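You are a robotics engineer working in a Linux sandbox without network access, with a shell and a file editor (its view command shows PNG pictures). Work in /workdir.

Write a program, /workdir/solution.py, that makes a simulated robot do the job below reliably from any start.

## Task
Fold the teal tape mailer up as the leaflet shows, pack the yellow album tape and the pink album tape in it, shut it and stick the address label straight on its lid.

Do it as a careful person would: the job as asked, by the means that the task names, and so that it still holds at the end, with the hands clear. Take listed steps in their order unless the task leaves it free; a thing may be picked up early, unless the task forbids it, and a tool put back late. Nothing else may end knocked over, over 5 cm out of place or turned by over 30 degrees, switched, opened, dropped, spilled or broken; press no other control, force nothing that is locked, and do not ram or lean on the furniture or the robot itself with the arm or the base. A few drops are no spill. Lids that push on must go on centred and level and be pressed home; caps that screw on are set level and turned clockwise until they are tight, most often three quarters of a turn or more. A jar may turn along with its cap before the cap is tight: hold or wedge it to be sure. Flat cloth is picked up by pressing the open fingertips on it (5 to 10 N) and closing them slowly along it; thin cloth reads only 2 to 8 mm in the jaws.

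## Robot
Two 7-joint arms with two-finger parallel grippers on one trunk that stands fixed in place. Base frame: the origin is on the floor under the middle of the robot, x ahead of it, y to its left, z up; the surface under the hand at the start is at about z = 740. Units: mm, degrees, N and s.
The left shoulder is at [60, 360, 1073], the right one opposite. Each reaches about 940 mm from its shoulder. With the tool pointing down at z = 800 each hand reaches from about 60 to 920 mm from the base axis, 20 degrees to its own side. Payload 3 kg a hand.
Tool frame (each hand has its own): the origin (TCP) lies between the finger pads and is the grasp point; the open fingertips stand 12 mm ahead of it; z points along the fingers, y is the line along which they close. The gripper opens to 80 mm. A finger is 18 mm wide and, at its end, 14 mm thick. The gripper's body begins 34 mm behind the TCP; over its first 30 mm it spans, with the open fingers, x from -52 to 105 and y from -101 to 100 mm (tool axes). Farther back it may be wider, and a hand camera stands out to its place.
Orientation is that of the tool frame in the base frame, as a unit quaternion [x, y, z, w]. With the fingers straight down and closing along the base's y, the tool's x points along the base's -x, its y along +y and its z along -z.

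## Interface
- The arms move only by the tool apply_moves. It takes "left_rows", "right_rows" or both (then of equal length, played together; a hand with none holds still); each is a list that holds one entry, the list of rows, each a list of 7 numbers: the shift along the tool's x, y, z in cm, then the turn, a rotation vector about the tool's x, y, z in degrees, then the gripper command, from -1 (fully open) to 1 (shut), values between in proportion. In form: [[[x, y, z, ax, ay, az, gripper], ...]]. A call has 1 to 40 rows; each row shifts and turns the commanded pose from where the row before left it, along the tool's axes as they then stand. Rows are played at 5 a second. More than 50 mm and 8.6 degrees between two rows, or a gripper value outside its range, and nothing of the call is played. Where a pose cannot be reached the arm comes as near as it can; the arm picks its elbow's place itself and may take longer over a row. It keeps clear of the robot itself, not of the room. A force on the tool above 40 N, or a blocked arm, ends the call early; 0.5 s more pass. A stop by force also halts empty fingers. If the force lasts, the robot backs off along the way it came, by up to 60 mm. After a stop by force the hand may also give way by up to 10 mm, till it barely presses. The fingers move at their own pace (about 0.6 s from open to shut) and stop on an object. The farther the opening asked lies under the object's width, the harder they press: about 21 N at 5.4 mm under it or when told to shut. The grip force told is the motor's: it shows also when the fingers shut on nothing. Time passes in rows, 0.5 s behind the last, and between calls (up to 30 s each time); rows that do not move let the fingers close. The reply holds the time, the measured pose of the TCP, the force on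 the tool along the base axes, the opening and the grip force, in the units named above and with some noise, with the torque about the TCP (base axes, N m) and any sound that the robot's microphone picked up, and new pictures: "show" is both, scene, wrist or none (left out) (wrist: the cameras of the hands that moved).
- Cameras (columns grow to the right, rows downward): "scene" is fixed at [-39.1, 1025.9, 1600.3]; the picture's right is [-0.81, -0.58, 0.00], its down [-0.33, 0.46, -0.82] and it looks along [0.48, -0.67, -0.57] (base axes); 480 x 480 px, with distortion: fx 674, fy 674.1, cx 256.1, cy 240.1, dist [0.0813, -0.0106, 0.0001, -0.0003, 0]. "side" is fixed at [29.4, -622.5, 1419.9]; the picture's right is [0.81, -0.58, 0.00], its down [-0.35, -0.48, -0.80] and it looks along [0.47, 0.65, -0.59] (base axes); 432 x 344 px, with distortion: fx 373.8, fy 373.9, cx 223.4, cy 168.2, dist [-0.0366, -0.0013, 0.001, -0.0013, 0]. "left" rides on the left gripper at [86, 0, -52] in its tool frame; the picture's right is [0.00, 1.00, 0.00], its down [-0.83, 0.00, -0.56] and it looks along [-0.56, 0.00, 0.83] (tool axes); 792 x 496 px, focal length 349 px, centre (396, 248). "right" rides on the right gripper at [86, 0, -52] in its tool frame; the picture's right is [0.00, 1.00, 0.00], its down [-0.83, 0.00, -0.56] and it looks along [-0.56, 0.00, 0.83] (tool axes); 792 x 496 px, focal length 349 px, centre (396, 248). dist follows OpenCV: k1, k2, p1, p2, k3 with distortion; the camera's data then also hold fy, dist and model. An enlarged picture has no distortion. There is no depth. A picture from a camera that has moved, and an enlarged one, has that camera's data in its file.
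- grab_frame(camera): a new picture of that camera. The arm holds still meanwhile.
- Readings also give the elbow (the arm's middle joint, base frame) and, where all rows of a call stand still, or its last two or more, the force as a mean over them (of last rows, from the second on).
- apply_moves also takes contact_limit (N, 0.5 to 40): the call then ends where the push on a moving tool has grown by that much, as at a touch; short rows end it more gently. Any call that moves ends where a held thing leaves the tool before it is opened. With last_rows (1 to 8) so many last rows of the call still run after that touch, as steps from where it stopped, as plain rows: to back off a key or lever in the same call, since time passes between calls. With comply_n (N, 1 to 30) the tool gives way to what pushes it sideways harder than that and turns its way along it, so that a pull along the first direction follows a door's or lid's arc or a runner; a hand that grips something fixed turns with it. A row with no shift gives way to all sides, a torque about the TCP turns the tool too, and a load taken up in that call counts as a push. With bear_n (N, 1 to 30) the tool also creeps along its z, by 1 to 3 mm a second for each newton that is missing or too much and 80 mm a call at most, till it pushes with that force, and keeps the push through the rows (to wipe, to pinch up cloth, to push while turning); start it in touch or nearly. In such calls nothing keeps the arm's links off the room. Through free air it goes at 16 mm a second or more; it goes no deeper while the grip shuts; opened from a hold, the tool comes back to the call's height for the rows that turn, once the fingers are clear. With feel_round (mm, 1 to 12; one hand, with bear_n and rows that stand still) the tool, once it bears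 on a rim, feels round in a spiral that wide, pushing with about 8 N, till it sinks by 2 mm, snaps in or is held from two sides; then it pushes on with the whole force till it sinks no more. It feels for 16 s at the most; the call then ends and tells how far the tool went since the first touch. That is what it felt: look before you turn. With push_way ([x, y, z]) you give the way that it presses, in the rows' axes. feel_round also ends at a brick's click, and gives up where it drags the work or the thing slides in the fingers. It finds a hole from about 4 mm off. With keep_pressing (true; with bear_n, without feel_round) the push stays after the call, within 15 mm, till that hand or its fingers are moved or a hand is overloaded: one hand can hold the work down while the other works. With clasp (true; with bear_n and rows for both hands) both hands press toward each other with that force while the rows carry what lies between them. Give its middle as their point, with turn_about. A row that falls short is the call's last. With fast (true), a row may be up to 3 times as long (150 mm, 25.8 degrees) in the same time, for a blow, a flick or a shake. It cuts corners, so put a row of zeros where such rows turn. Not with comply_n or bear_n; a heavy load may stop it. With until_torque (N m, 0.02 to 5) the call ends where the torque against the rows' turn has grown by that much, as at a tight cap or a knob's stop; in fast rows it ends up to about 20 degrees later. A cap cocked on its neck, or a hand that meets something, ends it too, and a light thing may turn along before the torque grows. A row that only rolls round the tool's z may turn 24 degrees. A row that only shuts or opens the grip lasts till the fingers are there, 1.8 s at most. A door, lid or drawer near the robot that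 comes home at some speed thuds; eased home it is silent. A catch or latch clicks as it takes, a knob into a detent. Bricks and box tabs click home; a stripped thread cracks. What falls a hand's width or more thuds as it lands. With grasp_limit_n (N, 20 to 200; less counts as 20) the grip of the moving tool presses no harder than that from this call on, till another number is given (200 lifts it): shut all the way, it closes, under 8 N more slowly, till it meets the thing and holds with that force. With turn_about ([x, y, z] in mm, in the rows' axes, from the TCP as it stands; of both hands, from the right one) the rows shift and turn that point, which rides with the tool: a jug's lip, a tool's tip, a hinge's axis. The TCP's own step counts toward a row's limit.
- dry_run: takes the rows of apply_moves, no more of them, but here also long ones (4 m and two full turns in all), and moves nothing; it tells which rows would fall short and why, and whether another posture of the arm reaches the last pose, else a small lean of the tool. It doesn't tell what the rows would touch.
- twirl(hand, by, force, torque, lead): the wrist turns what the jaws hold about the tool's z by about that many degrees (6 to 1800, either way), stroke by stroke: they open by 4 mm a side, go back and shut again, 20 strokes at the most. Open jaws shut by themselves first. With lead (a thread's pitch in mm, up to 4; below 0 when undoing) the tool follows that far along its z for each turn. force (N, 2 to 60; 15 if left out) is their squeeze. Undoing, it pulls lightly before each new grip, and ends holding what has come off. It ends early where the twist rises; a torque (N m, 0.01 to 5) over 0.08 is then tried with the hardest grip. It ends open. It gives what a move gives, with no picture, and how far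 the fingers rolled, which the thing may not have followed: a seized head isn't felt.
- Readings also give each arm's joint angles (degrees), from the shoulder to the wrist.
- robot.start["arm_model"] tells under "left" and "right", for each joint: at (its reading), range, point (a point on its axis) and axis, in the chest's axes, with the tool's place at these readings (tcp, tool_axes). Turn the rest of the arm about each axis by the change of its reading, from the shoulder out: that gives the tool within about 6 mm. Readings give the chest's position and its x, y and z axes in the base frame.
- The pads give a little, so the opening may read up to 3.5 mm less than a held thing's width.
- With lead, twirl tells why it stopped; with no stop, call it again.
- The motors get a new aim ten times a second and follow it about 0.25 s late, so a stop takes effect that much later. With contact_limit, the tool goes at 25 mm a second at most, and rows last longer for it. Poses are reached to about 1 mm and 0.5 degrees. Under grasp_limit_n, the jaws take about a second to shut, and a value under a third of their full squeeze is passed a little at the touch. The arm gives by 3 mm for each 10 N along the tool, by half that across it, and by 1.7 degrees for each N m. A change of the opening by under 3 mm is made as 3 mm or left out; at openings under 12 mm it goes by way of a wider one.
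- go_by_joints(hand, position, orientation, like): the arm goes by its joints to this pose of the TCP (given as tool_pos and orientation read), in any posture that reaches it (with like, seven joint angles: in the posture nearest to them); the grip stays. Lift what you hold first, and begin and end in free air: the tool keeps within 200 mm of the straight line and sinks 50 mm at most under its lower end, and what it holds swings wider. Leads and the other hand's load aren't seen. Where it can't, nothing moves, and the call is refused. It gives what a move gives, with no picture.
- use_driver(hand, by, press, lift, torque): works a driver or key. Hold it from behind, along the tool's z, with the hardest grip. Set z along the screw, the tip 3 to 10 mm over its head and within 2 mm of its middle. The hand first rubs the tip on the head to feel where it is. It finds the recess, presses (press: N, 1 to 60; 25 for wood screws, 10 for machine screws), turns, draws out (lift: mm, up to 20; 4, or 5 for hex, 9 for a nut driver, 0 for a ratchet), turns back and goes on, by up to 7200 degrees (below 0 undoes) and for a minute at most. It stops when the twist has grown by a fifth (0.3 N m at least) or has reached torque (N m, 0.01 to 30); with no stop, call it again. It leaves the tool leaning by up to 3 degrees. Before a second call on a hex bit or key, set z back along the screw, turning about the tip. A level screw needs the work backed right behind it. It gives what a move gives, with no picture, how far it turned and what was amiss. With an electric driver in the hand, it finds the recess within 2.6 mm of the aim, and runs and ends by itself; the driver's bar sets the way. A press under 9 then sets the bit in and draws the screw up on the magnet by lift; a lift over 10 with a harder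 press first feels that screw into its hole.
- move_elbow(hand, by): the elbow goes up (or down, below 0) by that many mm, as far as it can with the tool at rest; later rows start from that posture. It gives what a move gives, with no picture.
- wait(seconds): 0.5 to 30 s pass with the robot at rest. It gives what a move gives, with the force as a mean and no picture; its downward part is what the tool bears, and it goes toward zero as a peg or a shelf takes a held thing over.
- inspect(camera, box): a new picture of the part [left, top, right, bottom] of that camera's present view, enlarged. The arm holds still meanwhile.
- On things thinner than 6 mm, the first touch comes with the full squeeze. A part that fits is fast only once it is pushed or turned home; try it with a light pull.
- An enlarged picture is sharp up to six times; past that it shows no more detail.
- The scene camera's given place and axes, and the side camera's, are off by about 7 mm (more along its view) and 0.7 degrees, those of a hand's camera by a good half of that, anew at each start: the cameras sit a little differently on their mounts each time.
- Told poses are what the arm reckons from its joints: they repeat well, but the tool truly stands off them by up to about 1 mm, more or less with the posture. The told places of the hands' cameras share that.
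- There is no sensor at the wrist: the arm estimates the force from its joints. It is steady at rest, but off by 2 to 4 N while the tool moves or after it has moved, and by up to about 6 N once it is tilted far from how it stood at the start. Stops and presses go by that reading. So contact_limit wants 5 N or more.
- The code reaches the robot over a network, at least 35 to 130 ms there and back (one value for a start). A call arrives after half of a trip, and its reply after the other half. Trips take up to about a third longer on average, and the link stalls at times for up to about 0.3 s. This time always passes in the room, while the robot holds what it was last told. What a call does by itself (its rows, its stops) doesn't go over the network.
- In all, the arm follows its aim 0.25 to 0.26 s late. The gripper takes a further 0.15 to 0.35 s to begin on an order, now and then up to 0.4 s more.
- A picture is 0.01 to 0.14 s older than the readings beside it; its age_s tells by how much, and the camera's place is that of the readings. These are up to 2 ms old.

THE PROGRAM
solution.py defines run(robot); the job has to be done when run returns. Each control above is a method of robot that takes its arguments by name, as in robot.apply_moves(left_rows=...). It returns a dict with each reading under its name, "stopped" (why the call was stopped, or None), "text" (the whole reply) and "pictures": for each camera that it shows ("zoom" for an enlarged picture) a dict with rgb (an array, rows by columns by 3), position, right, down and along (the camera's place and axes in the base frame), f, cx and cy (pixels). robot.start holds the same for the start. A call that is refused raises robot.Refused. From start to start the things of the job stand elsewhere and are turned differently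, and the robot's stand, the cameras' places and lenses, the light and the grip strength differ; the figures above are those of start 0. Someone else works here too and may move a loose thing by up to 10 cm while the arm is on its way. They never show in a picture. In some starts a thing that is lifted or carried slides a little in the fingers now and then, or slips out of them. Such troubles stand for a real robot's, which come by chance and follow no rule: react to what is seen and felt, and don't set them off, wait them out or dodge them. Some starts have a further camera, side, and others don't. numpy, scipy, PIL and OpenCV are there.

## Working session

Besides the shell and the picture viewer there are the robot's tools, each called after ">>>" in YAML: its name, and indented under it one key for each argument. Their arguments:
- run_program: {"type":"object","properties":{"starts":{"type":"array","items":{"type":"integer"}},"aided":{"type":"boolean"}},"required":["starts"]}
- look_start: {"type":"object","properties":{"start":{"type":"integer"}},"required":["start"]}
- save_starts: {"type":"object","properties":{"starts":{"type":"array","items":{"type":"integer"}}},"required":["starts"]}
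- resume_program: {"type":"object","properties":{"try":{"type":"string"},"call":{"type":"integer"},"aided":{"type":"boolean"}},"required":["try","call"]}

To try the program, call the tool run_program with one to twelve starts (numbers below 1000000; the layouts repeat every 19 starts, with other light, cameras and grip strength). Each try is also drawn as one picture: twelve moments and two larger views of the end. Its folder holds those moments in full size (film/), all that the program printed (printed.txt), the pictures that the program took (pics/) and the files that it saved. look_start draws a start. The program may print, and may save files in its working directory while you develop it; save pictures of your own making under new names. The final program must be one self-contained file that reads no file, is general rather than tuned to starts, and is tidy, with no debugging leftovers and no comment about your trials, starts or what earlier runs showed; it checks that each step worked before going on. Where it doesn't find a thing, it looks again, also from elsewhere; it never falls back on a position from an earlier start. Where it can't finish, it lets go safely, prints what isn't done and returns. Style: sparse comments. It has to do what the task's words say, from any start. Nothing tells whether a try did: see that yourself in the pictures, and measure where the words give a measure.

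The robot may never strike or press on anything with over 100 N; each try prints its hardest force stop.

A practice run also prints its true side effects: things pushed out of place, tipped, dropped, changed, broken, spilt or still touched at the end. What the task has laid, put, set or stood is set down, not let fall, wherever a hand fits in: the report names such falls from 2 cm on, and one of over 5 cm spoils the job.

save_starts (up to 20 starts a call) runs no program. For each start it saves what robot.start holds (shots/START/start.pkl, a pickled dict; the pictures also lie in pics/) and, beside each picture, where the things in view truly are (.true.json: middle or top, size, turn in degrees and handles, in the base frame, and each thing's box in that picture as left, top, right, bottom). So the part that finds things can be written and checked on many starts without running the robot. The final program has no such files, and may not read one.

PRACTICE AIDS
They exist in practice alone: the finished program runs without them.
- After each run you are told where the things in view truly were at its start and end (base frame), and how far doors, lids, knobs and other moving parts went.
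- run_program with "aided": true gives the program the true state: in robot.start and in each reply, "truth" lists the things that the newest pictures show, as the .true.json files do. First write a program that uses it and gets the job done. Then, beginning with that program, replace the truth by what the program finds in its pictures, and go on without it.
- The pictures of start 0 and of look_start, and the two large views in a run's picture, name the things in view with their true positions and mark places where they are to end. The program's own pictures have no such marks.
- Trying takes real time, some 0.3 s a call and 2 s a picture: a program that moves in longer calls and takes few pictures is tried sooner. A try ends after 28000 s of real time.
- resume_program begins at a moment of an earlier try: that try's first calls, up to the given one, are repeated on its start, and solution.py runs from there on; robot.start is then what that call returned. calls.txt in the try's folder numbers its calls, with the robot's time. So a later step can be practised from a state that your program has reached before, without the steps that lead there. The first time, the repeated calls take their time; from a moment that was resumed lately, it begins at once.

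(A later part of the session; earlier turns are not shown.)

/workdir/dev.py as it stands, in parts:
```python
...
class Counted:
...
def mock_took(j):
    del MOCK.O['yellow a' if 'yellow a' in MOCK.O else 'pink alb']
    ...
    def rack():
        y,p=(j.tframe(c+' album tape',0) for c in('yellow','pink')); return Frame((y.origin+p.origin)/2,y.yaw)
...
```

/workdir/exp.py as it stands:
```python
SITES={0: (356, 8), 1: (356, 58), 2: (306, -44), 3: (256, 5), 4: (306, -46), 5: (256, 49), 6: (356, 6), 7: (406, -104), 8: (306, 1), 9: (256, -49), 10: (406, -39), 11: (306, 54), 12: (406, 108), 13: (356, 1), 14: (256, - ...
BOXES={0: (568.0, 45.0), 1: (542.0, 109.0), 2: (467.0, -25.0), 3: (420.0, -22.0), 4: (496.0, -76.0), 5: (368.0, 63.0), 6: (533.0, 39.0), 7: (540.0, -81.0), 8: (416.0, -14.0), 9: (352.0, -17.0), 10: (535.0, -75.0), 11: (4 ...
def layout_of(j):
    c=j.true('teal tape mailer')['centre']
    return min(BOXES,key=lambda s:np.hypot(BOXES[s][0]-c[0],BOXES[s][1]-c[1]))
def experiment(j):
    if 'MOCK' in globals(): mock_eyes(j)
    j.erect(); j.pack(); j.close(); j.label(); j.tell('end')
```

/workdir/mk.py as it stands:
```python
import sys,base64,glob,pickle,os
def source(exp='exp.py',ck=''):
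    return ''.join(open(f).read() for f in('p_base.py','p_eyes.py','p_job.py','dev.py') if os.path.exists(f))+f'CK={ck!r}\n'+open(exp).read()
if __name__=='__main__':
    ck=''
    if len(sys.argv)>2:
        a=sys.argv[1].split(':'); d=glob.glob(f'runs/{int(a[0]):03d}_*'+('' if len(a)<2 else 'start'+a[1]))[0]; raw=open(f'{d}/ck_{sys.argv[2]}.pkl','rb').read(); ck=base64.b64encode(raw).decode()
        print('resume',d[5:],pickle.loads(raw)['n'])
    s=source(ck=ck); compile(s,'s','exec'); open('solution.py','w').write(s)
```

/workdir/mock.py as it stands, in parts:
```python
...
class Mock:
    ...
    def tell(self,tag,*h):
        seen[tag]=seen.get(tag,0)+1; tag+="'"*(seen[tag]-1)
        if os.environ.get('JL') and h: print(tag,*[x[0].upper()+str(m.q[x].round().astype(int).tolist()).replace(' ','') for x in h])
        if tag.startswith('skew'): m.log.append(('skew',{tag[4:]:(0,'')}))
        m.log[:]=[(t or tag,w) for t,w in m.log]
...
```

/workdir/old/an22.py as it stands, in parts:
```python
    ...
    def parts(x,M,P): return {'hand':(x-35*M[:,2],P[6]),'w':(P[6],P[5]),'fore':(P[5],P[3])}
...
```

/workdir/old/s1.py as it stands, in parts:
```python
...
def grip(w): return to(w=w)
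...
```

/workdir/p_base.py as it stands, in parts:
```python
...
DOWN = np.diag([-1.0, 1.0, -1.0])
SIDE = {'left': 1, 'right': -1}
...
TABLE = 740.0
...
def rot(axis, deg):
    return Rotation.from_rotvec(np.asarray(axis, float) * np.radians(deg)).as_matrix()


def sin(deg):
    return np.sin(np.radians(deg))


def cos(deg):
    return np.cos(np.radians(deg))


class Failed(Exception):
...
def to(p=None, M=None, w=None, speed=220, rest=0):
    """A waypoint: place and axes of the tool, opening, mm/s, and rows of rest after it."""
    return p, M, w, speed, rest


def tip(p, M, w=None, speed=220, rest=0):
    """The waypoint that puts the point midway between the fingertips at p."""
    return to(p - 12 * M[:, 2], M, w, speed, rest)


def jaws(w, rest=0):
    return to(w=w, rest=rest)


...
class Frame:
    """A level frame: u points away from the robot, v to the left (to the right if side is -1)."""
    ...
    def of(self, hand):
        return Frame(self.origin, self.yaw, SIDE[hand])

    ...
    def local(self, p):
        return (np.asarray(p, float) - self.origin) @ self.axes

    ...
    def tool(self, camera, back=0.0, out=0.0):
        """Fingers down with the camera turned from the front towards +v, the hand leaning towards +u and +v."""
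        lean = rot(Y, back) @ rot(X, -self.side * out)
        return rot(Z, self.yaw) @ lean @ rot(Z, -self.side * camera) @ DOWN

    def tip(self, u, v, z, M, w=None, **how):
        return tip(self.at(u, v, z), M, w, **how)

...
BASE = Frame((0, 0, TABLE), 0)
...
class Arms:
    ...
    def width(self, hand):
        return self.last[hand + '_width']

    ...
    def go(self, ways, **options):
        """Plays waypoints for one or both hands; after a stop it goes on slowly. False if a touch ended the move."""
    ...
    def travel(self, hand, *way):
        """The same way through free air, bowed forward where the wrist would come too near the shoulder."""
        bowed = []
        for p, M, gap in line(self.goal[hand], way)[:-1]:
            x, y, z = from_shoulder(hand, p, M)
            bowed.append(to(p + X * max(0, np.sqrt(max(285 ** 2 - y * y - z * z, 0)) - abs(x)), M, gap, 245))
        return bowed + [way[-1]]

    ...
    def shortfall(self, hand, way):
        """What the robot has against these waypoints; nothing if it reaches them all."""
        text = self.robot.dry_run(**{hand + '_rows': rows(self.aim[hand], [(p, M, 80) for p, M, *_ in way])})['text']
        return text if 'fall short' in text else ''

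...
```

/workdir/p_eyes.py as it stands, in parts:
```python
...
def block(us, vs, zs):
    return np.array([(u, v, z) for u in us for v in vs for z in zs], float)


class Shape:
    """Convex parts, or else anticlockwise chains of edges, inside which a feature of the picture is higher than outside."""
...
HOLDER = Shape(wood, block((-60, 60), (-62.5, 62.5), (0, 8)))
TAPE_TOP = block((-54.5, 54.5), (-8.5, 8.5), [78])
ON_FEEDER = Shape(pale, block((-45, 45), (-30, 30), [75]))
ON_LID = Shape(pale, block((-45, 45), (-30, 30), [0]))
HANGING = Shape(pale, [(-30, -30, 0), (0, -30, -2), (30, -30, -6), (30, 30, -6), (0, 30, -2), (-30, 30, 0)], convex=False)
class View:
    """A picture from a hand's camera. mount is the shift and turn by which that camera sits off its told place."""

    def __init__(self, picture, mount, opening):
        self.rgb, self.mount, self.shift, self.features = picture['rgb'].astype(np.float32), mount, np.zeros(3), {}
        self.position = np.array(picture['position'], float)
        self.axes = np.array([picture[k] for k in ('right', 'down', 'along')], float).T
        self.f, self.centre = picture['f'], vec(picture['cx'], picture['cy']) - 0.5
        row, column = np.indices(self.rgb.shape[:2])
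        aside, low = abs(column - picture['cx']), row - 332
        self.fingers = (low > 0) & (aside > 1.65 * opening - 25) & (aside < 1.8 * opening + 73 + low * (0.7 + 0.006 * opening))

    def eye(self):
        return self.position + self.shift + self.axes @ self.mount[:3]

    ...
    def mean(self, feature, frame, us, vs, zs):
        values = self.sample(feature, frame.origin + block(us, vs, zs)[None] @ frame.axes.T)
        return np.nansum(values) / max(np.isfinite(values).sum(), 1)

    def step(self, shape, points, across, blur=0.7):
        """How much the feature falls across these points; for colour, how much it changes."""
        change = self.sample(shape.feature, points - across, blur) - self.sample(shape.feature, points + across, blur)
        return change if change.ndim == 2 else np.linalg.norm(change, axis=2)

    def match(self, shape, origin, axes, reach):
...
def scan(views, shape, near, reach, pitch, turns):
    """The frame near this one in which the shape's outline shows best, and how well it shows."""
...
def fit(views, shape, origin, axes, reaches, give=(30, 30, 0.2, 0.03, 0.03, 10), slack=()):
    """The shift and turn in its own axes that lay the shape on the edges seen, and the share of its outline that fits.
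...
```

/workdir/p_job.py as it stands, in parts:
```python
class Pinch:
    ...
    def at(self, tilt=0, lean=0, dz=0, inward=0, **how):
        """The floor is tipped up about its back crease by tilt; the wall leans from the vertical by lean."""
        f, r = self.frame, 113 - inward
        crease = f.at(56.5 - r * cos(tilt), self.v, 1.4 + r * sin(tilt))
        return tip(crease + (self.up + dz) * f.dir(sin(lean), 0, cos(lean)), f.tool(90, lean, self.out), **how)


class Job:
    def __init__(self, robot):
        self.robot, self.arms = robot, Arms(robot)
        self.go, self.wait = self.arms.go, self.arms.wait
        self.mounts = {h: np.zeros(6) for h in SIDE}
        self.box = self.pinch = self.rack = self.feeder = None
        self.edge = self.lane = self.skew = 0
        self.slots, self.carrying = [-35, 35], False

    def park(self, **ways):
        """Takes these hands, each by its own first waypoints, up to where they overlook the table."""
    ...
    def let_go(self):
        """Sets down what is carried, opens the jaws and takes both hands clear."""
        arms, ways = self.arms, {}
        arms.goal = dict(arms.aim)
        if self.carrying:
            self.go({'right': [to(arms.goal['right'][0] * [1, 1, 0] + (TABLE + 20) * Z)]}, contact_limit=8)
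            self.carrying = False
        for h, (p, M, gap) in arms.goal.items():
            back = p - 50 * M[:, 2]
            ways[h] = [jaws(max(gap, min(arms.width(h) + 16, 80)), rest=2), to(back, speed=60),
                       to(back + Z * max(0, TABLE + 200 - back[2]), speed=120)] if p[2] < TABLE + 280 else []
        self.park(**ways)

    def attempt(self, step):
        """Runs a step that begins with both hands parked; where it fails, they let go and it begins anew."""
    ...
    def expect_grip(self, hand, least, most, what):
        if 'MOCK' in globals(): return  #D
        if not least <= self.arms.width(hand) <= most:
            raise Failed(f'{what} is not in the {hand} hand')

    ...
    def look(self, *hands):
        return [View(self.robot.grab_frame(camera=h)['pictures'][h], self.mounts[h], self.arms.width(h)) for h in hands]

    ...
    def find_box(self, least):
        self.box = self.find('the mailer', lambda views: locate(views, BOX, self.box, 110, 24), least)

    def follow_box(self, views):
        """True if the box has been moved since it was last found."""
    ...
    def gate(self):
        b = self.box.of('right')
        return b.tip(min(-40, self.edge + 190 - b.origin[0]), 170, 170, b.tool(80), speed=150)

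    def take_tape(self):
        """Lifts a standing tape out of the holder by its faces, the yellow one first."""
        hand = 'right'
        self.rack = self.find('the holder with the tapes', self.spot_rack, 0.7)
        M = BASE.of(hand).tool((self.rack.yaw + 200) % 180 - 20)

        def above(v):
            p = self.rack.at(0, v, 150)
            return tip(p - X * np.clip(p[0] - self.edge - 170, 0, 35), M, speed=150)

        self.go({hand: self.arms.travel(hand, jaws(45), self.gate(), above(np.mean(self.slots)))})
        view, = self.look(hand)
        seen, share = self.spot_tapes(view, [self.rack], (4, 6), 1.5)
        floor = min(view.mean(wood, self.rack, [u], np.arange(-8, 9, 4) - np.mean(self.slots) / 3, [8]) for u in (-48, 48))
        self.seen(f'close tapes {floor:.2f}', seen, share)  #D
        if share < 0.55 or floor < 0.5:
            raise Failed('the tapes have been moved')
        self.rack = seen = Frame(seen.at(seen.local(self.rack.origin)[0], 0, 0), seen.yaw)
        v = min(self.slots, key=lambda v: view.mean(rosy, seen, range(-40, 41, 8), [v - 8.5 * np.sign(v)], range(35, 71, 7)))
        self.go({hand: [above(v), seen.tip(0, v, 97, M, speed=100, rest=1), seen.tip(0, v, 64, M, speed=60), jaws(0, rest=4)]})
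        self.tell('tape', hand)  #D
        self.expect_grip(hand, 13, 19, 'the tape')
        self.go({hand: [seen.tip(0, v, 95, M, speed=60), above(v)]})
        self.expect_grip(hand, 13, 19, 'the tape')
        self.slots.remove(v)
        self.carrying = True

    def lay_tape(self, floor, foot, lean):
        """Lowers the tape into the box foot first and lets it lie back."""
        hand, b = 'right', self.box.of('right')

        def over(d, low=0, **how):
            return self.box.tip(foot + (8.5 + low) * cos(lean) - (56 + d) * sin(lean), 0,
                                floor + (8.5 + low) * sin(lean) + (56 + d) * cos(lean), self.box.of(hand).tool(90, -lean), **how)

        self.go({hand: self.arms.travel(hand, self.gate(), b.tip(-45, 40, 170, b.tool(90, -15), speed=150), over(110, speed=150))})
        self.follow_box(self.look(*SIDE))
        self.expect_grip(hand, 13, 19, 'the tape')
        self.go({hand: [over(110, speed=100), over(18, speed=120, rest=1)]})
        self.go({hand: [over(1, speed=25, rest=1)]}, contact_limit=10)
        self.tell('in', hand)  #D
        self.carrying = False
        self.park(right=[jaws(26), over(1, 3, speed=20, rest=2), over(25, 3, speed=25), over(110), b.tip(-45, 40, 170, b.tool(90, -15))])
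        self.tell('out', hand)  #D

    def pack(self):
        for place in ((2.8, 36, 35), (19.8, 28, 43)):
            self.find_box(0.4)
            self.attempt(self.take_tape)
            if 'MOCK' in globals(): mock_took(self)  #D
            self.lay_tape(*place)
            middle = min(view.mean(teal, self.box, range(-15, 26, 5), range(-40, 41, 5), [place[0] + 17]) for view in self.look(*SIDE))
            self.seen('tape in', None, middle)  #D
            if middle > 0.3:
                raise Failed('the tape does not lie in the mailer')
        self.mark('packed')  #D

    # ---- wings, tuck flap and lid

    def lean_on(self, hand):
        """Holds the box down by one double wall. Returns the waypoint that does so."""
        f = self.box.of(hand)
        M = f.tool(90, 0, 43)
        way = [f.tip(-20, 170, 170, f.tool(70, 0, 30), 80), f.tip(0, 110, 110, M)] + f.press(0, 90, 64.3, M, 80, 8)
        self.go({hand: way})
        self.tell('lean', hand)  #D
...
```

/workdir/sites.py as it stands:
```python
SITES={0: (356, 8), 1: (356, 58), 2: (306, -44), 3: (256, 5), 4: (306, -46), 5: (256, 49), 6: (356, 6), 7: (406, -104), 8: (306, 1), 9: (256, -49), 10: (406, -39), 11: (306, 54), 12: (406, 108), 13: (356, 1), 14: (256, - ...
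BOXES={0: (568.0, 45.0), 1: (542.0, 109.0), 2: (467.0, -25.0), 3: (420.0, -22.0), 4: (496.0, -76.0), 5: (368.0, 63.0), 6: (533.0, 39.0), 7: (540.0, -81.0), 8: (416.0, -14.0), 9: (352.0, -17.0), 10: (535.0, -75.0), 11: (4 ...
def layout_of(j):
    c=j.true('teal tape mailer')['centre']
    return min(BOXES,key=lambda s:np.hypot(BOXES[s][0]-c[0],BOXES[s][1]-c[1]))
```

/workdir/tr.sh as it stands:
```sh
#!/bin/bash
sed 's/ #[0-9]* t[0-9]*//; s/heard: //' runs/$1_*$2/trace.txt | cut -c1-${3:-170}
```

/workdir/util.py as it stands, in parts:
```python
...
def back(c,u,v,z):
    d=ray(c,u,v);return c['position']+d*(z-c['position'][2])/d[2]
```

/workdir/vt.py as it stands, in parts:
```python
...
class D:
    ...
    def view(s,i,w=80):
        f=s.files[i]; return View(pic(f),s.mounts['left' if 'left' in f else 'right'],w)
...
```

View /workdir/v/a.png

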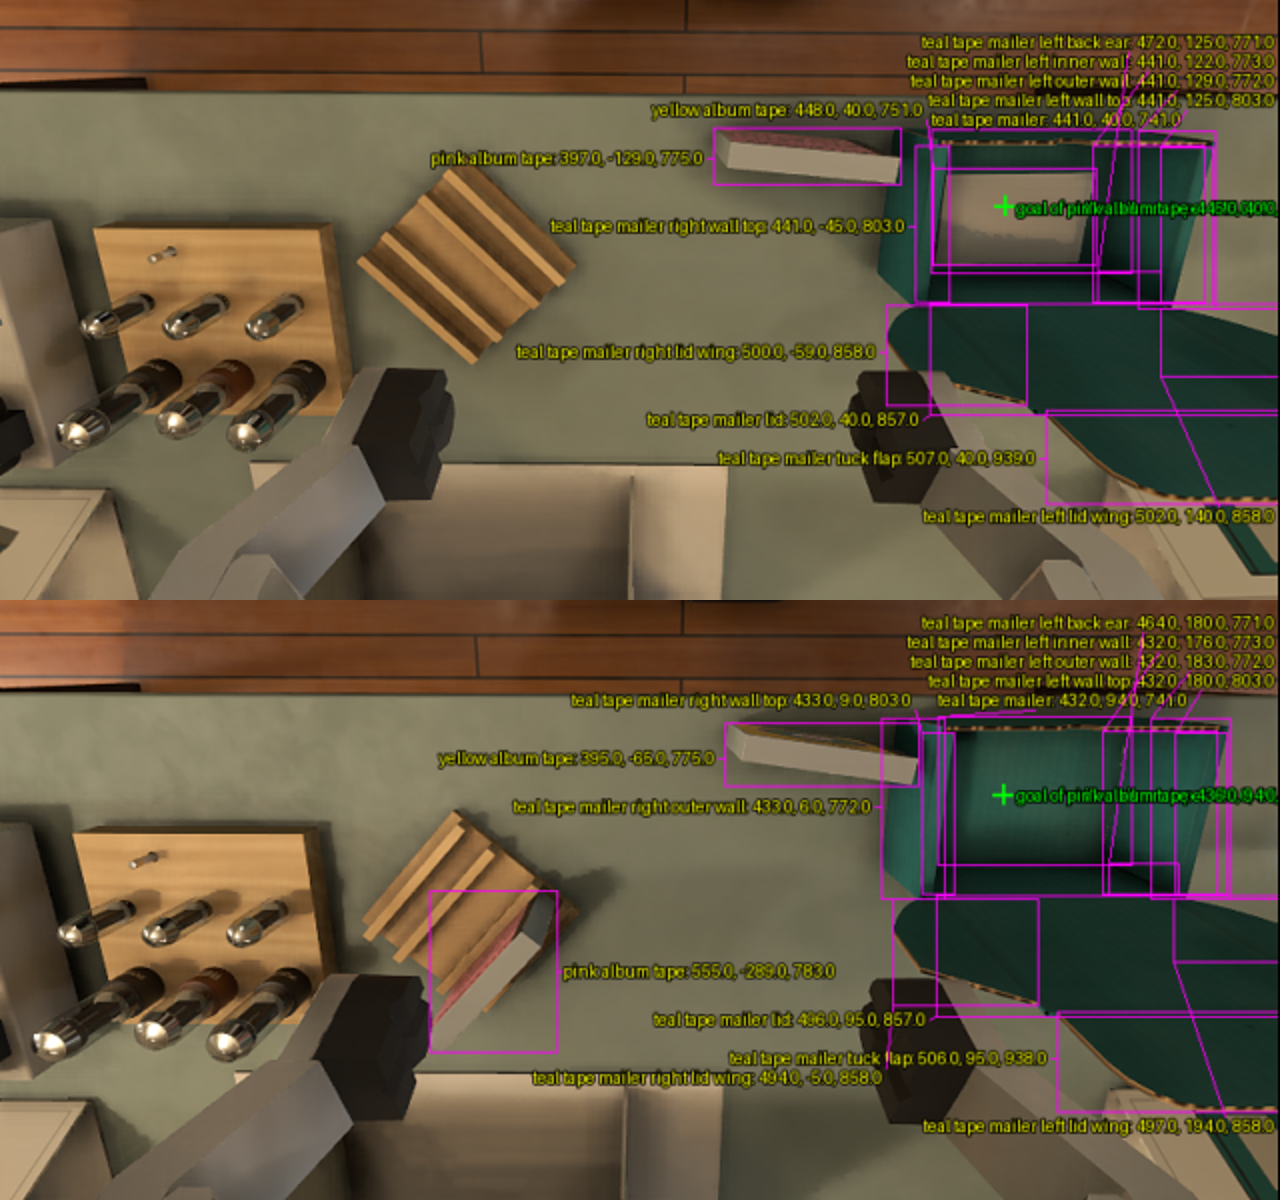

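```bash
cd /workdir; cat geo.py | head -60; grep -l 'left the tool' runs/*/trace.txt | tr '\n' ' '; grep -h -B1 'left the tool' runs/08[0-9]*/trace.txt runs/09*/trace.txt | cut -c1-110; cat mock.py | head -120
```

```text
import numpy as np,itertools
from scipy.optimize import nnls
from kin import *
def boxp(x,y,z): return np.array(list(itertools.product(x,y,z)),float)
def cyl(a,b,r,n=12):
    a,b=np.array(a,float),np.array(b,float);d=(b-a)/np.linalg.norm(b-a);e=np.cross(d,[.3,.5,.8]);e/=np.linalg.norm(e);f=np.cross(d,e)
    t=np.arange(n)*2*np.pi/n;c=r*(np.cos(t)[:,None]*e+np.sin(t)[:,None]*f);return np.r_[a+c,b+c]
def dist(A,B):
    D=(A[:,None]-B[None]).reshape(-1,3);big=1e4
    w,_=nnls(np.r_[D.T,np.full((1,len(D)),big)],np.array([0,0,0,big]));return np.linalg.norm(D.T@w/w.sum())
def hand(w):
    o={}
    for s,n in((1,'f+'),(-1,'f-')):
        o[n]=boxp((-9,9),(s*w/2,s*(w/2+14)),(12,-5.3))
        o[n+'u']=np.r_[boxp((-9,9),(s*w/2,s*(w/2+14)),(-5.3,)),boxp((-10,10),(s*w/2,s*(w/2+26.5)),(-23,-35))]
    o['body']=np.r_[boxp((-19,19),(-101,100),(-35,)),boxp((-22,22),(-103,100),(-60,-95)),boxp((-31,31),(-30,30),(-60,-100))]
    o['cam']=boxp((70,105),(-18,18),(-36,-70))
    o['blk']=boxp((-52,-20),(-23,23),(-38,-83))
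    o['brk']=boxp((20,90),(-10,10),(-62,-75))
    o['l7']=cyl((0,0,-100),(0,0,-160),44)
    return o
def place(o,p,M): return {k:p+v@M.T for k,v in o.items()}
def arm(K,q,w,sgn=None):
    sgn=sgn or (-1 if K.P[0,1]>0 else 1)
    x,M,P,A=K.fk(q);o=place(hand(w),x,M)
    y=A[5]*sgn;z=P[5]-P[3];a=A[4]*np.sign(A[4]@z)
    t=-M[:,2];c7=x+t*210
    o['l6a']=cyl(c7-t*50,c7+t*82,46);o['l6b']=cyl(P[5]-y*44,P[5]+y*56,48)
    o['l6']=np.r_[o.pop('l6a'),o.pop('l6b')]
    o['l5p']=np.r_[cyl(P[5]+y*55,P[5]+y*125,50),cyl(P[5]-a*140+y*50,P[5]-a*140+y*100,25)]
    o['l5']=cyl(P[5]-a*170,P[5]-a*330,56)
    return o
def closest(a,b,lim=120):
    best=(1e9,)
    for i,A in a.items():
        for k,B in b.items():
            gap=np.linalg.norm(np.maximum(0,np.maximum(A.min(0)-B.max(0),B.min(0)-A.max(0))))
            if gap<min(best[0],lim): best=min(best,(round(dist(A,B),1),i,k))
    return best
runs/074_start45/trace.txt runs/083_start58/trace.txt runs/083_start66/trace.txt runs/086_start89/trace.txt runs/088_start112/trace.txt runs/091_start114/trace.txt runs/091_start118/trace.txt tape #97 t248 R(66,-435,63.7) F(1,-0,0) w16.6 box(2,-1,1) y-0 t0
  ! 99 stopped in row 12 (right hand): the held thing left the tool; the commanded pose is now th
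--
wing #143 t359 L(55,58,125.4) F(-1,6,0) w50.2 box(0,-2,1) y0 t0 lid=-7 llw=124 lwt=84 riw=100 rlw=96 rwt=80 ~P
  ! 144 stopped in row 5 (left hand): the held thing left the tool; the commanded pose is now the 
--
tape #120 t278 R(116,-390,64.4) F(-0,1,0) w16.7 box(-2,-2,1) y0 t0 ~Y(0,-2,11)y90t0
  ! 121 stopped in row 5 (right hand): the held thing left the tool; the commanded pose is now the
--
wing #137 t316 R(54,-58,125.3) F(-2,-0,-1) w50.1 box(1,1,1) y1 t0 lid=-6 lwt=88 rlw=122 rwt=80 ~P(20,0,28)y-89
  ! 138 stopped in row 3 (right hand): the held thing left the tool; the commanded pose is now the
--
tape #122 t280 R(74,-441,64.3) F(-3,-1,4) w16.7 box(-1,2,1) y0 t0 ~Y(6,2,11)y-89t180
  ! 124 stopped in row 12 (right hand): the held thing left the tool; the commanded pose is now th
--
tape #113 t276 R(22,-340,64.6) F(1,-0,0) w16.6 box(0,-1,1) y-0 t0 riw=92 rlw=9 rwt=87
  ! 115 stopped in row 11 (right hand): the held thing left the tool; the commanded pose is now th
import pickle,sys,numpy as np
from geo import *
from lay import things,R2
from mk import source
import os
GAIN=float(os.environ.get('GAIN',3))
PICK={0:(776,-370),6:(776,-370),7:(826,-470),10:(826,-420),11:(726,-320),12:(826,-270),13:(776,-370),16:(676,-320),18:(776,-370)}
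MAIL={1:(786,435,-90),2:(711,331,-90),7:(797,268,-86),10:(808,342,-90),11:(726,430,-91),12:(796,485,-90),14:(696,285,-90),16:(672,430,-87),17:(715,430,-90)}
def world(s):
    T=things(s)
    if s in PICK: T['pickup leaflet']=dict(name='pickup leaflet',centre=[*PICK[s],873],yaw=90)
    if s in MAIL: T['mailer leaflet']=dict(name='mailer leaflet',centre=[*MAIL[s][:2],873],yaw=MAIL[s][2])
    return T
def obstacles(s):
    T=world(s);O={}
    def put(n,P,t):
        P=np.array(P,float);O[n]=np.c_[P[:,:2]@R2(t['yaw']).T+t['centre'][:2],P[:,2]]
    for n,t in T.items():
        if 'leaflet' in n:
            k=1
            put(n[:6],[(a,k*b,z) for a in(-210,210) for b,z in((-96,740),(-90,740),(70,1005),(96,1005))],t)
            put(n[:4]+'sup',[(a,k*b,z) for a in(-162,162) for b,z in((-96,740),(96,740),(50,960))],t)
        elif n in('label feeder','tape holder') or 'album' in n:
            a,c=t['size'][:2]
            if t['tilt']==90: c=t['size'][2]
            put(n[:8],boxp((-a/2,a/2),(-c/2,c/2),t['foot_top_z']),t)
    if 'label fe' not in O:
        t=T['address label']; put('label fe',boxp((-60,60),(-20,98),(740,815)),t)
    px,py=T['pickup leaflet']['centre'][:2]
    O['tubes']=boxp((px-320,px-155),(py-280,py-110),(740,838))
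    O['stand']=boxp((-100,165),(-450,450),(600,762))
    return O,T
def follow(K,q,p,M,g=3,m0=17):
    for it in range(8):
        x,N,P,A=K.fk(q);e=np.r_[(p-x)/300,R.from_matrix(M@N.T).as_rotvec()]
        if it and np.linalg.norm(e)<3e-4: break
        J=np.r_[np.cross(A,x-P).T/300,A.T];lo,hi=q-K.rng[:,0],K.rng[:,1]-q
        z=g*(np.maximum(0,1-lo/m0)-np.maximum(0,1-hi/m0))*(it==0)
        w=np.where((np.minimum(lo,hi)<1e-6)&(it>0),.02,1);Jw=J*w
        Ji=w[:,None]*Jw.T@np.linalg.inv(Jw@Jw.T+1e-5*np.eye(6))
        d=np.degrees(Ji@e)+z-Ji@J@z
        q=np.clip(q+d*min(1,20/(np.abs(d).max()+1e-9)),K.rng[:,0],K.rng[:,1])
    return q,np.linalg.norm(e)
class Mock:
    Refused=Exception
    def __init__(s,layout,every=2):
        s.start=pickle.load(open(f'/workdir/shots/{layout}/start.pkl','rb'));s.O,s.T=obstacles(layout);s.start['truth']=list(s.T.values())
        s.K={h:Kin(h,s.start) for h in('left','right')};s.q={h:k.at.copy() for h,k in s.K.items()};s.w={h:80 for h in s.K}
        s.cmd={h:(np.array(s.start[h+'_tool_pos']),R.from_quat(s.start[h+'_orientation']).as_matrix()) for h in s.K}
        s.t=0;s.log=[];s.every=every;s.tag='';s.extra={};s.layout=layout
    def reply(s):
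        r=dict(stopped=None,text='',clock=s.t,truth=s.start['truth'],pictures={})
        for h in s.K:
            p,M=s.cmd[h];r.update({h+'_tool_pos':p,h+'_orientation':R.from_matrix(M).as_quat(),h+'_width':max(s.w[h],2.8),h+'_force':[0,0,0],h+'_joint angles':s.q[h]})
        return r
    def apply_moves(s,**k):
        rows={h:k[h+'_rows'][0] for h in s.K if h+'_rows' in k};n=len(next(iter(rows.values())));worst={}
        def note(key,v,what):
            if v<worst.get(key,(1e9,))[0]: worst[key]=(v,what)
        A={h:arm(s.K[h],s.q[h],s.w[h]) for h in s.K}
        for i in range(n):
            for h,rr in rows.items():
                p,M=s.cmd[h];r=np.array(rr[i]);s.w[h]=40*(1-r[6]);K=s.K[h];q=s.q[h]
                if not r[:6].any(): continue
                for part in(.5,1):
                    s.cmd[h]=(p+M@r[:3]*10*part,M@R.from_rotvec(r[3:6]*part,degrees=True).as_matrix());q,e=follow(K,q,*s.cmd[h],g=GAIN)
                if e>4e-3:
                    note('reach'+h[0].upper(),-e*300,'');q2,e2=K.ik(*s.cmd[h],np.r_[-50,70,72,135,-85,55,s.q[h][6]],80)
                    if e2<e and e>.03: q=q2
                s.q[h]=q
                d=np.linalg.norm(s.cmd[h][0]-210*s.cmd[h][1][:,2]-K.P[0]*[1,1,0]-[0,0,1073]);note('near'+h[0].upper(),d-276,'')
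                m=np.minimum(s.q[h]-s.K[h].rng[:,0],s.K[h].rng[:,1]-s.q[h]);note(h[0].upper(),m.min()*3,f'j{m.argmin()+1}')
            if i%s.every==0 or i==n-1:
                for h in rows:
                    A[h]=arm(s.K[h],s.q[h],s.w[h])
                    for o,P in {**s.O,**s.extra}.items():
                        c=closest({n_:v for n_,v in A[h].items() if not(n_[0]=='f' and o in('yellow a','pink alb','label fe') and s.free)},{o:P},30)
                        if len(c)>1: note(h[0].upper()+':'+o,c[0],c[1])
                    z=min((v[:,2].min()-740,n_) for n_,v in A[h].items() if n_[0]!='f');note('table'+h[0].upper(),z[0],z[1])
                c=closest(A['left'],A['right'],40)
                if len(c)>1: note('arms',c[0],c[1]+'-'+c[2])
        s.t+=n/5+.6;s.log.append((s.tag,worst));return s.reply()
    free=False
    def go_by_joints(s,hand,position,orientation,like):
        K=s.K[hand];M=R.from_quat(orientation).as_matrix();q,e=K.ik(np.array(position),M,like,200);worst={}
        if e>2e-3: s.log.append(('',{'joints':(-e*300,hand)}))
        if np.abs(q-s.q[hand]).max()>25:
            o='left' if hand=='right' else 'right';B=arm(s.K[o],s.q[o],s.w[o])
            for t in np.linspace(.1,.9,7):
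                A=arm(K,s.q[hand]+t*(q-s.q[hand]),s.w[hand])
                for n,c in [(n,closest(A,{n:P},30)) for n,P in s.O.items()]+[('arms',closest(A,B,40))]:
                    if len(c)>1 and c[0]<worst.get('J'+hand[0]+':'+n,(1e9,))[0]: worst['J'+hand[0]+':'+n]=(c[0],c[1])
            s.log.append(('',worst))
        s.q[hand]=q;s.cmd[hand]=(np.array(position),M);s.t+=4
        return s.reply()
    def dry_run(s,**k):
        r=s.reply();r['text']='fall short' if os.environ.get('SWING') and len(next(iter(k.values()))[0])==7 else '';return r
    def move_elbow(s,hand,by): s.q[hand]=lower(s.K[hand],s.q[hand],by);s.t+=2;return s.reply()
    def wait(s,seconds): s.t+=seconds;return s.reply()
    def __getattr__(s,k): return lambda **kw:s.reply()
def go(layout,src,lim=12):
    g={};exec(src,g);m=Mock(layout);seen={}
    def tell(self,tag,*h):
        seen[tag]=seen.get(tag,0)+1; tag+="'"*(seen[tag]-1)
        if os.environ.get('JL') and h: print(tag,*[x[0].upper()+str(m.q[x].round().astype(int).tolist()).replace(' ','') for x in h])
        if tag.startswith('skew'): m.log.append(('skew',{tag[4:]:(0,'')}))
        m.log[:]=[(t or tag,w) for t,w in m.log]
    g['Job'].tell=tell;g['Job'].mark=lambda *a:None;g['print']=lambda *a,**k:None;g['MOCK']=m
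    g['run'](m);out={}
    for t,w in m.log:
        for k,(v,what) in w.items():
            if v<lim and v<out.get((t,k),(1e9,))[0]: out[t,k]=(v,what)
    return layout,m.t,out
if __name__=='__main__':
    from multiprocessing import Pool
    import os
    src=source(sys.argv[1])+os.environ.get('SET','')
    L=[int(a) for a in sys.argv[2:]] or range(19);A={};lim=float(os.environ.get('LIM',8));only=os.environ.get('ONLY','').split()
    with Pool(2) as p:
        for l,t,out in p.starmap(go,[(l,src,lim) for l in L]):
```

```bash
cd /workdir; cp p_job.py old/p_job_091.py; cp p_eyes.py old/p_eyes_091.py; cp p_base.py old/p_base_091.py
python3 - <<'E'
s=open('p_eyes.py').read()
s=s.replace('''TAPE_TOP = block((-54.5, 54.5), (-8.5, 8.5), [78])
''','''TAPE_TOP = block((-54.5, 54.5), (-8.5, 8.5), [78])
STANDING, LYING = (Shape(colour, block((-54.5, 54.5), (-v, v), [z]), block((-54.5, 54.5), (-v, v), (0, z))) for v, z in ((8.5, 70), (35, 17)))
''')
s=s.replace('''    """A picture from a hand's camera. mount is the shift and turn by which that camera sits off its told place."""

    def __init__(self, picture, mount, opening):
''','''    """A picture from a hand's camera. mount is the shift and turn by which that camera sits off its told place."""

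    before = None  # an earlier view, whose edges do not count

    def __init__(self, picture, mount, opening):
''')
s=s.replace('''        return change if change.ndim == 2 else np.linalg.norm(change, axis=2)
''','''        change = change if change.ndim == 2 else np.linalg.norm(change, axis=2)
        return change - self.before.step(shape, points, across, blur) if self.before else change
''')
open('p_eyes.py','w').write(s)
s=open('p_job.py').read()
a=s.index("        self.tell('tape', hand)  #D"); b=s.index("    # ---- wings, tuck flap and lid")
s=s[:a]+'''        self.tell('tape', hand)  #D
        self.expect_grip(hand, 13, 19, 'the tape')
        self.slots, self.carrying = [other for other in self.slots if other != v], hand
        self.go({hand: [seen.tip(0, v, 95, M, speed=60), above(v)]})
        self.expect_grip(hand, 13, 19, 'the tape')

    def spot_loose(self, views, places):
        """How a tape stands or lies near one of these places: its shape, origin and axes, and the share of it that fits."""
        found = []
        for shape, near in ((shape, near) for shape in (STANDING, LYING) for near in places):
            frame, _ = scan(views, shape, near, 30, 4, range(0, 180, 5))
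            x, share = fit(views, shape, frame.origin, frame.axes, (14, 9, 5, 3), (30, 30, 10, 15, 15, 10))
            found.append((shape, frame.at(*x[:3]), frame.axes @ rot(x[3:], 1), share))
            self.seen(f'loose {shape is LYING} {x.round(0)}', frame, share)  #D
        return max(found, key=lambda tape: tape[3])

    def find_loose(self, before, slot):
        """Finds a tape that has slipped out of the hand, by what has changed since the earlier view."""
        views = self.look('right')
        views[0].before = before
        between = Frame((self.rack.origin + self.box.origin) / 2, 0)
        rough, score = max((scan(views, Shape(colour, shape.parts[0]), between, (150, 300), 6, range(0, 180, 6))
                            for shape in (STANDING, LYING)), key=lambda found: found[1])
        self.seen('rough', rough, score)  #D
        views[0].before = None
        for camera in (80, 30):
            x, y, _ = np.minimum(rough.origin, self.gate()[0] + (10, 20, 0))
            self.go({'right': self.arms.travel('right', BASE.tip(x, y, 200, BASE.of('right').tool(camera), 80))})
            views += self.look('right')
            *tape, share = self.spot_loose(views, [rough, Frame(self.rack.at(0, slot, 8), 0)])
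            if share > 0.6:
                return tape
        raise Failed('the tape is not to be seen')

    def room_for(self, waypoint):
        """How far the right hand keeps from the mailer, its lid and the other tape at this waypoint."""
        p, M = waypoint[:2]
        hand = p + np.r_[block((-22, 22), range(-100, 101, 20), (-35, -90)), block((-52, 70, 105), (-20, 20), [-36])] @ M.T
        things = [(self.box, (0, 0, 0), (58, 90, 63)), (self.box, (66, 0, 0), (10, 129, 228))]
        things += [(self.rack, (0, v, 0), (55, 9, 78)) for v in self.slots]
        return min((abs(frame.local(hand) - middle) - size).max(1).min() for frame, middle, size in things)

    def retrieve(self, before, slot):
        """Picks a fallen tape up again, unless it lies in the mailer."""
        hand = 'right'
        shape, origin, axes = self.find_loose(before, slot)
        if shape is LYING and all(abs(self.box.local(origin)) < (40, 60, 40)):
            return
        grips = [tip(origin + axes @ place, axes @ rot(Z, turn) @ DOWN, 80 if shape is LYING else 45) for turn in (0, 180)
                 for place in ([(-38, 0, 4), (38, 0, 4)] if shape is LYING else [(0, 0, 56)])]
        for p, M, w, *_ in sorted(grips, key=lambda grip: -min(self.room_for(grip), 25) + 5 * grip[1][1, 0]):
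            over = p - 35 * M[:, 2]
            way = [to(over + Z * (TABLE + 180 - over[2]), M, w, 150), to(over, M, speed=100, rest=1), to(p, M, speed=40)]
            if not self.arms.shortfall(hand, way):
                break
        else:
            raise Failed('the tape is out of reach')
        self.go({hand: way[:2]})
        self.go({hand: way[2:]}, contact_limit=12)
        self.go({hand: [jaws(0, rest=4)]})
        self.tell('picked', hand)  #D
        self.expect_grip(hand, *((66, 72) if shape is LYING else (13, 19)), 'the tape')
        self.carrying = hand
        self.go({hand: [to(over, speed=60), to(way[0][0], speed=100)]})
        if shape is LYING:
            self.pass_tape(np.sign((p - origin) @ M[:, 0]))

    def pass_tape(self, end):
        """The right hand has the tape by its edges near one end; the left hand takes it from there by its faces."""
        f, g = self.box.of('right'), self.box.of('left')
        M, N = f.tool(0, 0, 45), g.tool(0, 0, 45)
        mine = self.box.at(-20 - 27 * end, 0, 230)
        yours = mine - 54 * end * M[:, 0] - 4.5 * M[:, 2] - 21 * N[:, 2]
        self.go({'right': self.arms.travel('right', self.gate(), f.tip(-40, 100, 230, f.tool(40, 0, 20), speed=150), tip(mine, M, speed=150)),
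                 'left': self.arms.travel('left', tip(yours - 70 * N[:, 2], N, 56))})
        self.expect_grip('right', 66, 72, 'the tape')
        self.go({'left': [tip(yours, N, speed=60, rest=1), jaws(0, rest=5)]})
        self.tell('passed', 'left', 'right')  #D
        self.expect_grip('left', 13, 19, 'the tape')
        self.carrying = 'left'
        self.park(right=[jaws(80, rest=3), tip(mine - 70 * M[:, 2], M, speed=80)])

    def lay_tape(self, floor, foot, lean):
        """Lowers the tape into the box foot first and lets it lie back."""
        hand = self.carrying
        b = self.box.of(hand)
        near = b.tip(-45, 40, 170, b.tool(90, -15), speed=150)

        def over(d, low=0, **how):
            return self.box.tip(foot + (8.5 + low) * cos(lean) - (56 + d) * sin(lean), 0,
                                floor + (8.5 + low) * sin(lean) + (56 + d) * cos(lean), self.box.of(hand).tool(90, -lean), **how)

        self.go({hand: self.arms.travel(hand, *[self.gate()] * (hand == 'right'), near, over(110, speed=150))})
        self.follow_box(self.look(*SIDE))
        self.expect_grip(hand, 13, 19, 'the tape')
        self.go({hand: [over(110, speed=100), over(18, speed=120, rest=1)]})
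        self.go({hand: [over(1, speed=25, rest=1)]}, contact_limit=10)
        self.tell('in', hand)  #D
        self.expect_grip(hand, 13, 19, 'the tape')
        self.carrying = None
        self.park(**{hand: [jaws(26), over(1, 3, speed=20, rest=2), over(25, 3, speed=25), over(110), near]})
        self.tell('out', hand)  #D

    def pack_tape(self, floor, foot, lean):
        def bring():
            self.find_box(0.4)
            if self.slots == slots:
                self.take_tape()
            else:
                self.retrieve(before, *set(slots) - set(self.slots))
            if 'MOCK' in globals(): mock_took(self)  #D
            if self.carrying:
                self.lay_tape(floor, foot, lean)

        slots, before = self.slots, self.look('right')[0]
        self.attempt(bring)
        middle = min(view.mean(teal, self.box, range(-15, 26, 5), range(-40, 41, 5), [floor + 17]) for view in self.look(*SIDE))
        self.seen('tape in', None, middle)  #D
        if middle > 0.3:
            raise Failed('the tape does not lie in the mailer')

    def pack(self):
        self.pack_tape(2.8, 36, 35)
        self.pack_tape(19.8, 28, 43)
        self.mark('packed')  #D

'''+s[b:]
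s=s.replace("self.slots, self.carrying = [-35, 35], False","self.slots, self.carrying = [-35, 35], None")
s=s.replace('''        if self.carrying:
            self.go({'right': [to(arms.goal['right'][0] * [1, 1, 0] + (TABLE + 20) * Z)]}, contact_limit=8)
            self.carrying = False
''','''        if self.carrying and arms.width(self.carrying) > 10:
            self.go({self.carrying: [to(arms.goal[self.carrying][0] * [1, 1, 0] + (TABLE + 12) * Z)]}, contact_limit=8)
        self.carrying = None
''')
open('p_job.py','w').write(s)
E
cat > e_drop.py <<'E'
def experiment(j):
    j.carrying=None
    j.pack(); j.tell('end')
E
cat sites.py e_drop.py > exp.py; python3 mk.py 91:118 tray
```

```text
resume 091_start118 106
```

>>> resume_program:
  try: "091_start118"
  call: 106
  aided: true

```text
start 118: the program ran to its end; ended at 343 s after 43 calls; force stops 1, the hardest at 40 N; side effects: none; picture: runs/092_start118/film.png
truly, at the start (base frame, mm): teal tape mailer middle [496.0, -76.0, 741.0], turned -85.0 degrees; yellow album tape middle [464.0, -345.0, 783.0], turned 172.0 degrees; teal tape mailer inside top [500.0, -75.0, 743.0], turned -85.0 degrees; pink album tape middle [454.0, -415.0, 783.0], turned 172.0 degrees; address label middle [415.0, 279.0, 815.0], turned -87.0 degrees; teal tape mailer left inner wall middle [480.0, 110.0, 741.0], turned to 0.0 degrees (shut 90.0, open 0.0); teal tape mailer left wall top middle [483.0, 77.0, 741.0], turned to 0.0 degrees (shut 90.0, open 0.0); teal tape mailer left outer wall middle [486.0, 43.0, 741.0], turned to -0.0 degrees (shut 90.0, open 0.0); teal tape mailer left back ear middle [572.0, 41.0, 741.0], turned to 0.0 degrees (shut 90.0, open 0.0); label feeder middle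 [453.0, 281.0, 777.0], turned -87.0 degrees; teal tape mailer left front ear middle [401.0, 27.0, 741.0], turned to -0.0 degrees (shut 90.0, open 0.0); teal tape mailer left lid wing middle [660.0, 38.0, 741.0], turned to 0.0 degrees (shut 90.0, open 0.0); tape holder middle [459.0, -380.0, 751.0], turned 172.0 degrees; teal tape mailer back wall middle [582.0, -69.0, 741.0], turned to -0.0 degrees (shut 90.0, open 0.0); power tube middle [535.0, -557.0, 794.0], turned -90.0 degrees; preamp tube middle [470.0, -557.0, 780.0], turned -90.0 degrees
truly, at the end (base frame, mm): 
truly, parts that move: teal tape mailer left inner wall turns from 90 (shut) to 0 (open) degrees: 0 at the start, 0 to 116.7 on the way, 97.9 at the end; teal tape mailer left wall top turns from 90 (shut) to 0 (open) degrees: 0 at the start, 0 to 98.9 on the way, 81.3 at the end; teal tape mailer left outer wall turns from 90 (shut) to 0 (open) degrees: -0 at the start, -0 to 90.4 on the way, 89.6 at the end; teal tape mailer left back ear turns from 90 (shut) to 0 (open) degrees: 0 at the start, 0 to 123.6 on the way, 89.5 at the end; teal tape mailer left front ear turns from 90 (shut) to 0 (open) degrees: -0 at the start, -2.2 to 151.5 on the way, 89.5 at the end; teal tape mailer left lid wing turns from 90 (shut) to 0 (open) degrees: 0 at the start, -6.7 to 0.2 on the way, -1.4 at the end; teal tape mailer back wall turns from 90 (shut) to 0 (open) degrees: -0 at the start, -0 to 136.1 on the way, 89.3 at the end; teal tape mailer right front ear turns from 90 (shut) to 0 (open) degrees: -0 at the start, -0 to 143.2 on the way, 89.5 at the end
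Trying again: the tape is not in the right hand.
Trying again: the tape is not in the right hand.
FAILED the tape is not in the right hand
fail t332 L(-43,194,325.0) F(-1,-2,-0) w79.6 R(12,-338,29.6) F(1,-1,0) w0.0 box(0,-1,1) y-0 t0 lid=-7 riw=92 rlw=9 rwt=87
```

```bash
cd /workdir; ./tr.sh 092 118 200; ls runs/092_start118/pics | grep png | tail -20 | tr '\n' ' '
```

```text
  > the mailer 0.64 (440,-4,0) err(-0.3,0.7,0.3)
  > the holder with the tapes 0.93 (458,-380,-8) err(0.6,-0.1,0.1)
  > close tapes 1.05 0.99 (458,-380,-8) err(1.0,-0.0,-0.1)
tape R(21,-340,64.0) F(2,-0,1) w16.6 box(0,-1,1) y-0 t0 riw=92 rlw=9 rwt=87
  ! 116 stopped in row 11 (right hand): the held thing left the tool; the commanded pose is now th
  > follow mailer 0.54 (440,-5,-0) err(-0.2,0.5,-0.0)
again: the tape is not in the right hand L(-43,194,324.9) F(0,-3,-0) w79.6 R(-52,-0,144.3) F(-1,-1,-0) w0.0 box(0,-1,1) y-0 t0 lid=-7 riw=92 rlw=9 rwt=87
  > the mailer 0.63 (440,-4,0) err(-0.1,0.6,0.3)
  > rough 0.80 (383,-198,60)
  > loose False [-4.  4.  7.  6.  0. -4.] 0.68 (353,-168,65)
  > loose False [-22.  12. -46.   4.  10.  -2.] 0.99 (445,-335,175)
  > loose True [ 2. -1. -0.  1. -2.  1.] 0.98 (385,-196,60)
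  > loose True [-2. -1.  1.  4.  9.  2.] 0.96 (453,-371,170)
  ! 131 stopped in row 5 (right hand): the force on the tool changed by as much as was asked; the 
picked R(12,-339,29.5) F(1,1,4) w0.0 box(0,-1,1) y-0 t0 lid=-7 riw=92 rlw=9 rwt=87
again: the tape is not in the right hand L(-44,195,324.9) F(-0,-3,0) w79.6 R(12,-339,29.5) F(1,1,4) w0.0 box(0,-1,1) y-0 t0 lid=-7 riw=92 rlw=9 rwt=87
  > the mailer 0.63 (440,-4,0) err(-0.3,0.8,0.3)
  > rough 0.80 (383,-198,60)
  > loose False [-2.  7. -3.  7. -5. -5.] 0.71 (353,-172,65)
  > loose False [-20.  12. -41.   4.  10.  -2.] 0.99 (445,-335,175)
  > loose True [ 2. -1. -1.  1. -2.  1.] 0.98 (385,-196,60)
  > loose True [-4. -7.  1. -1. 23. -1.] 0.77 (453,-371,170)
  ! 144 stopped in row 5 (right hand): the force on the tool passed its limit at 40 N (the reading
picked R(12,-338,29.6) F(1,-1,0) w0.0 box(0,-1,1) y-0 t0 lid=-7 riw=92 rlw=9 rwt=87
again: the tape is not in the right hand L(-43,194,325.0) F(-1,-2,-0) w79.6 R(12,-338,29.6) F(1,-1,0) w0.0 box(0,-1,1) y-0 t0 lid=-7 riw=92 rlw=9 rwt=87
fail L(-43,194,325.0) F(-1,-2,-0) w79.6 R(12,-338,29.6) F(1,-1,0) w0.0 box(0,-1,1) y-0 t0 lid=-7 riw=92 rlw=9 rwt=87
137_right.png 138_left.png 139_right.png 140_left.png 141_right.png 144_right.png 149_left.png 150_right.png 156_left.png 157_right.png 158_right.png 160_right.png 170_left.png 171_right.png 172_right.png 175_right.png 
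```

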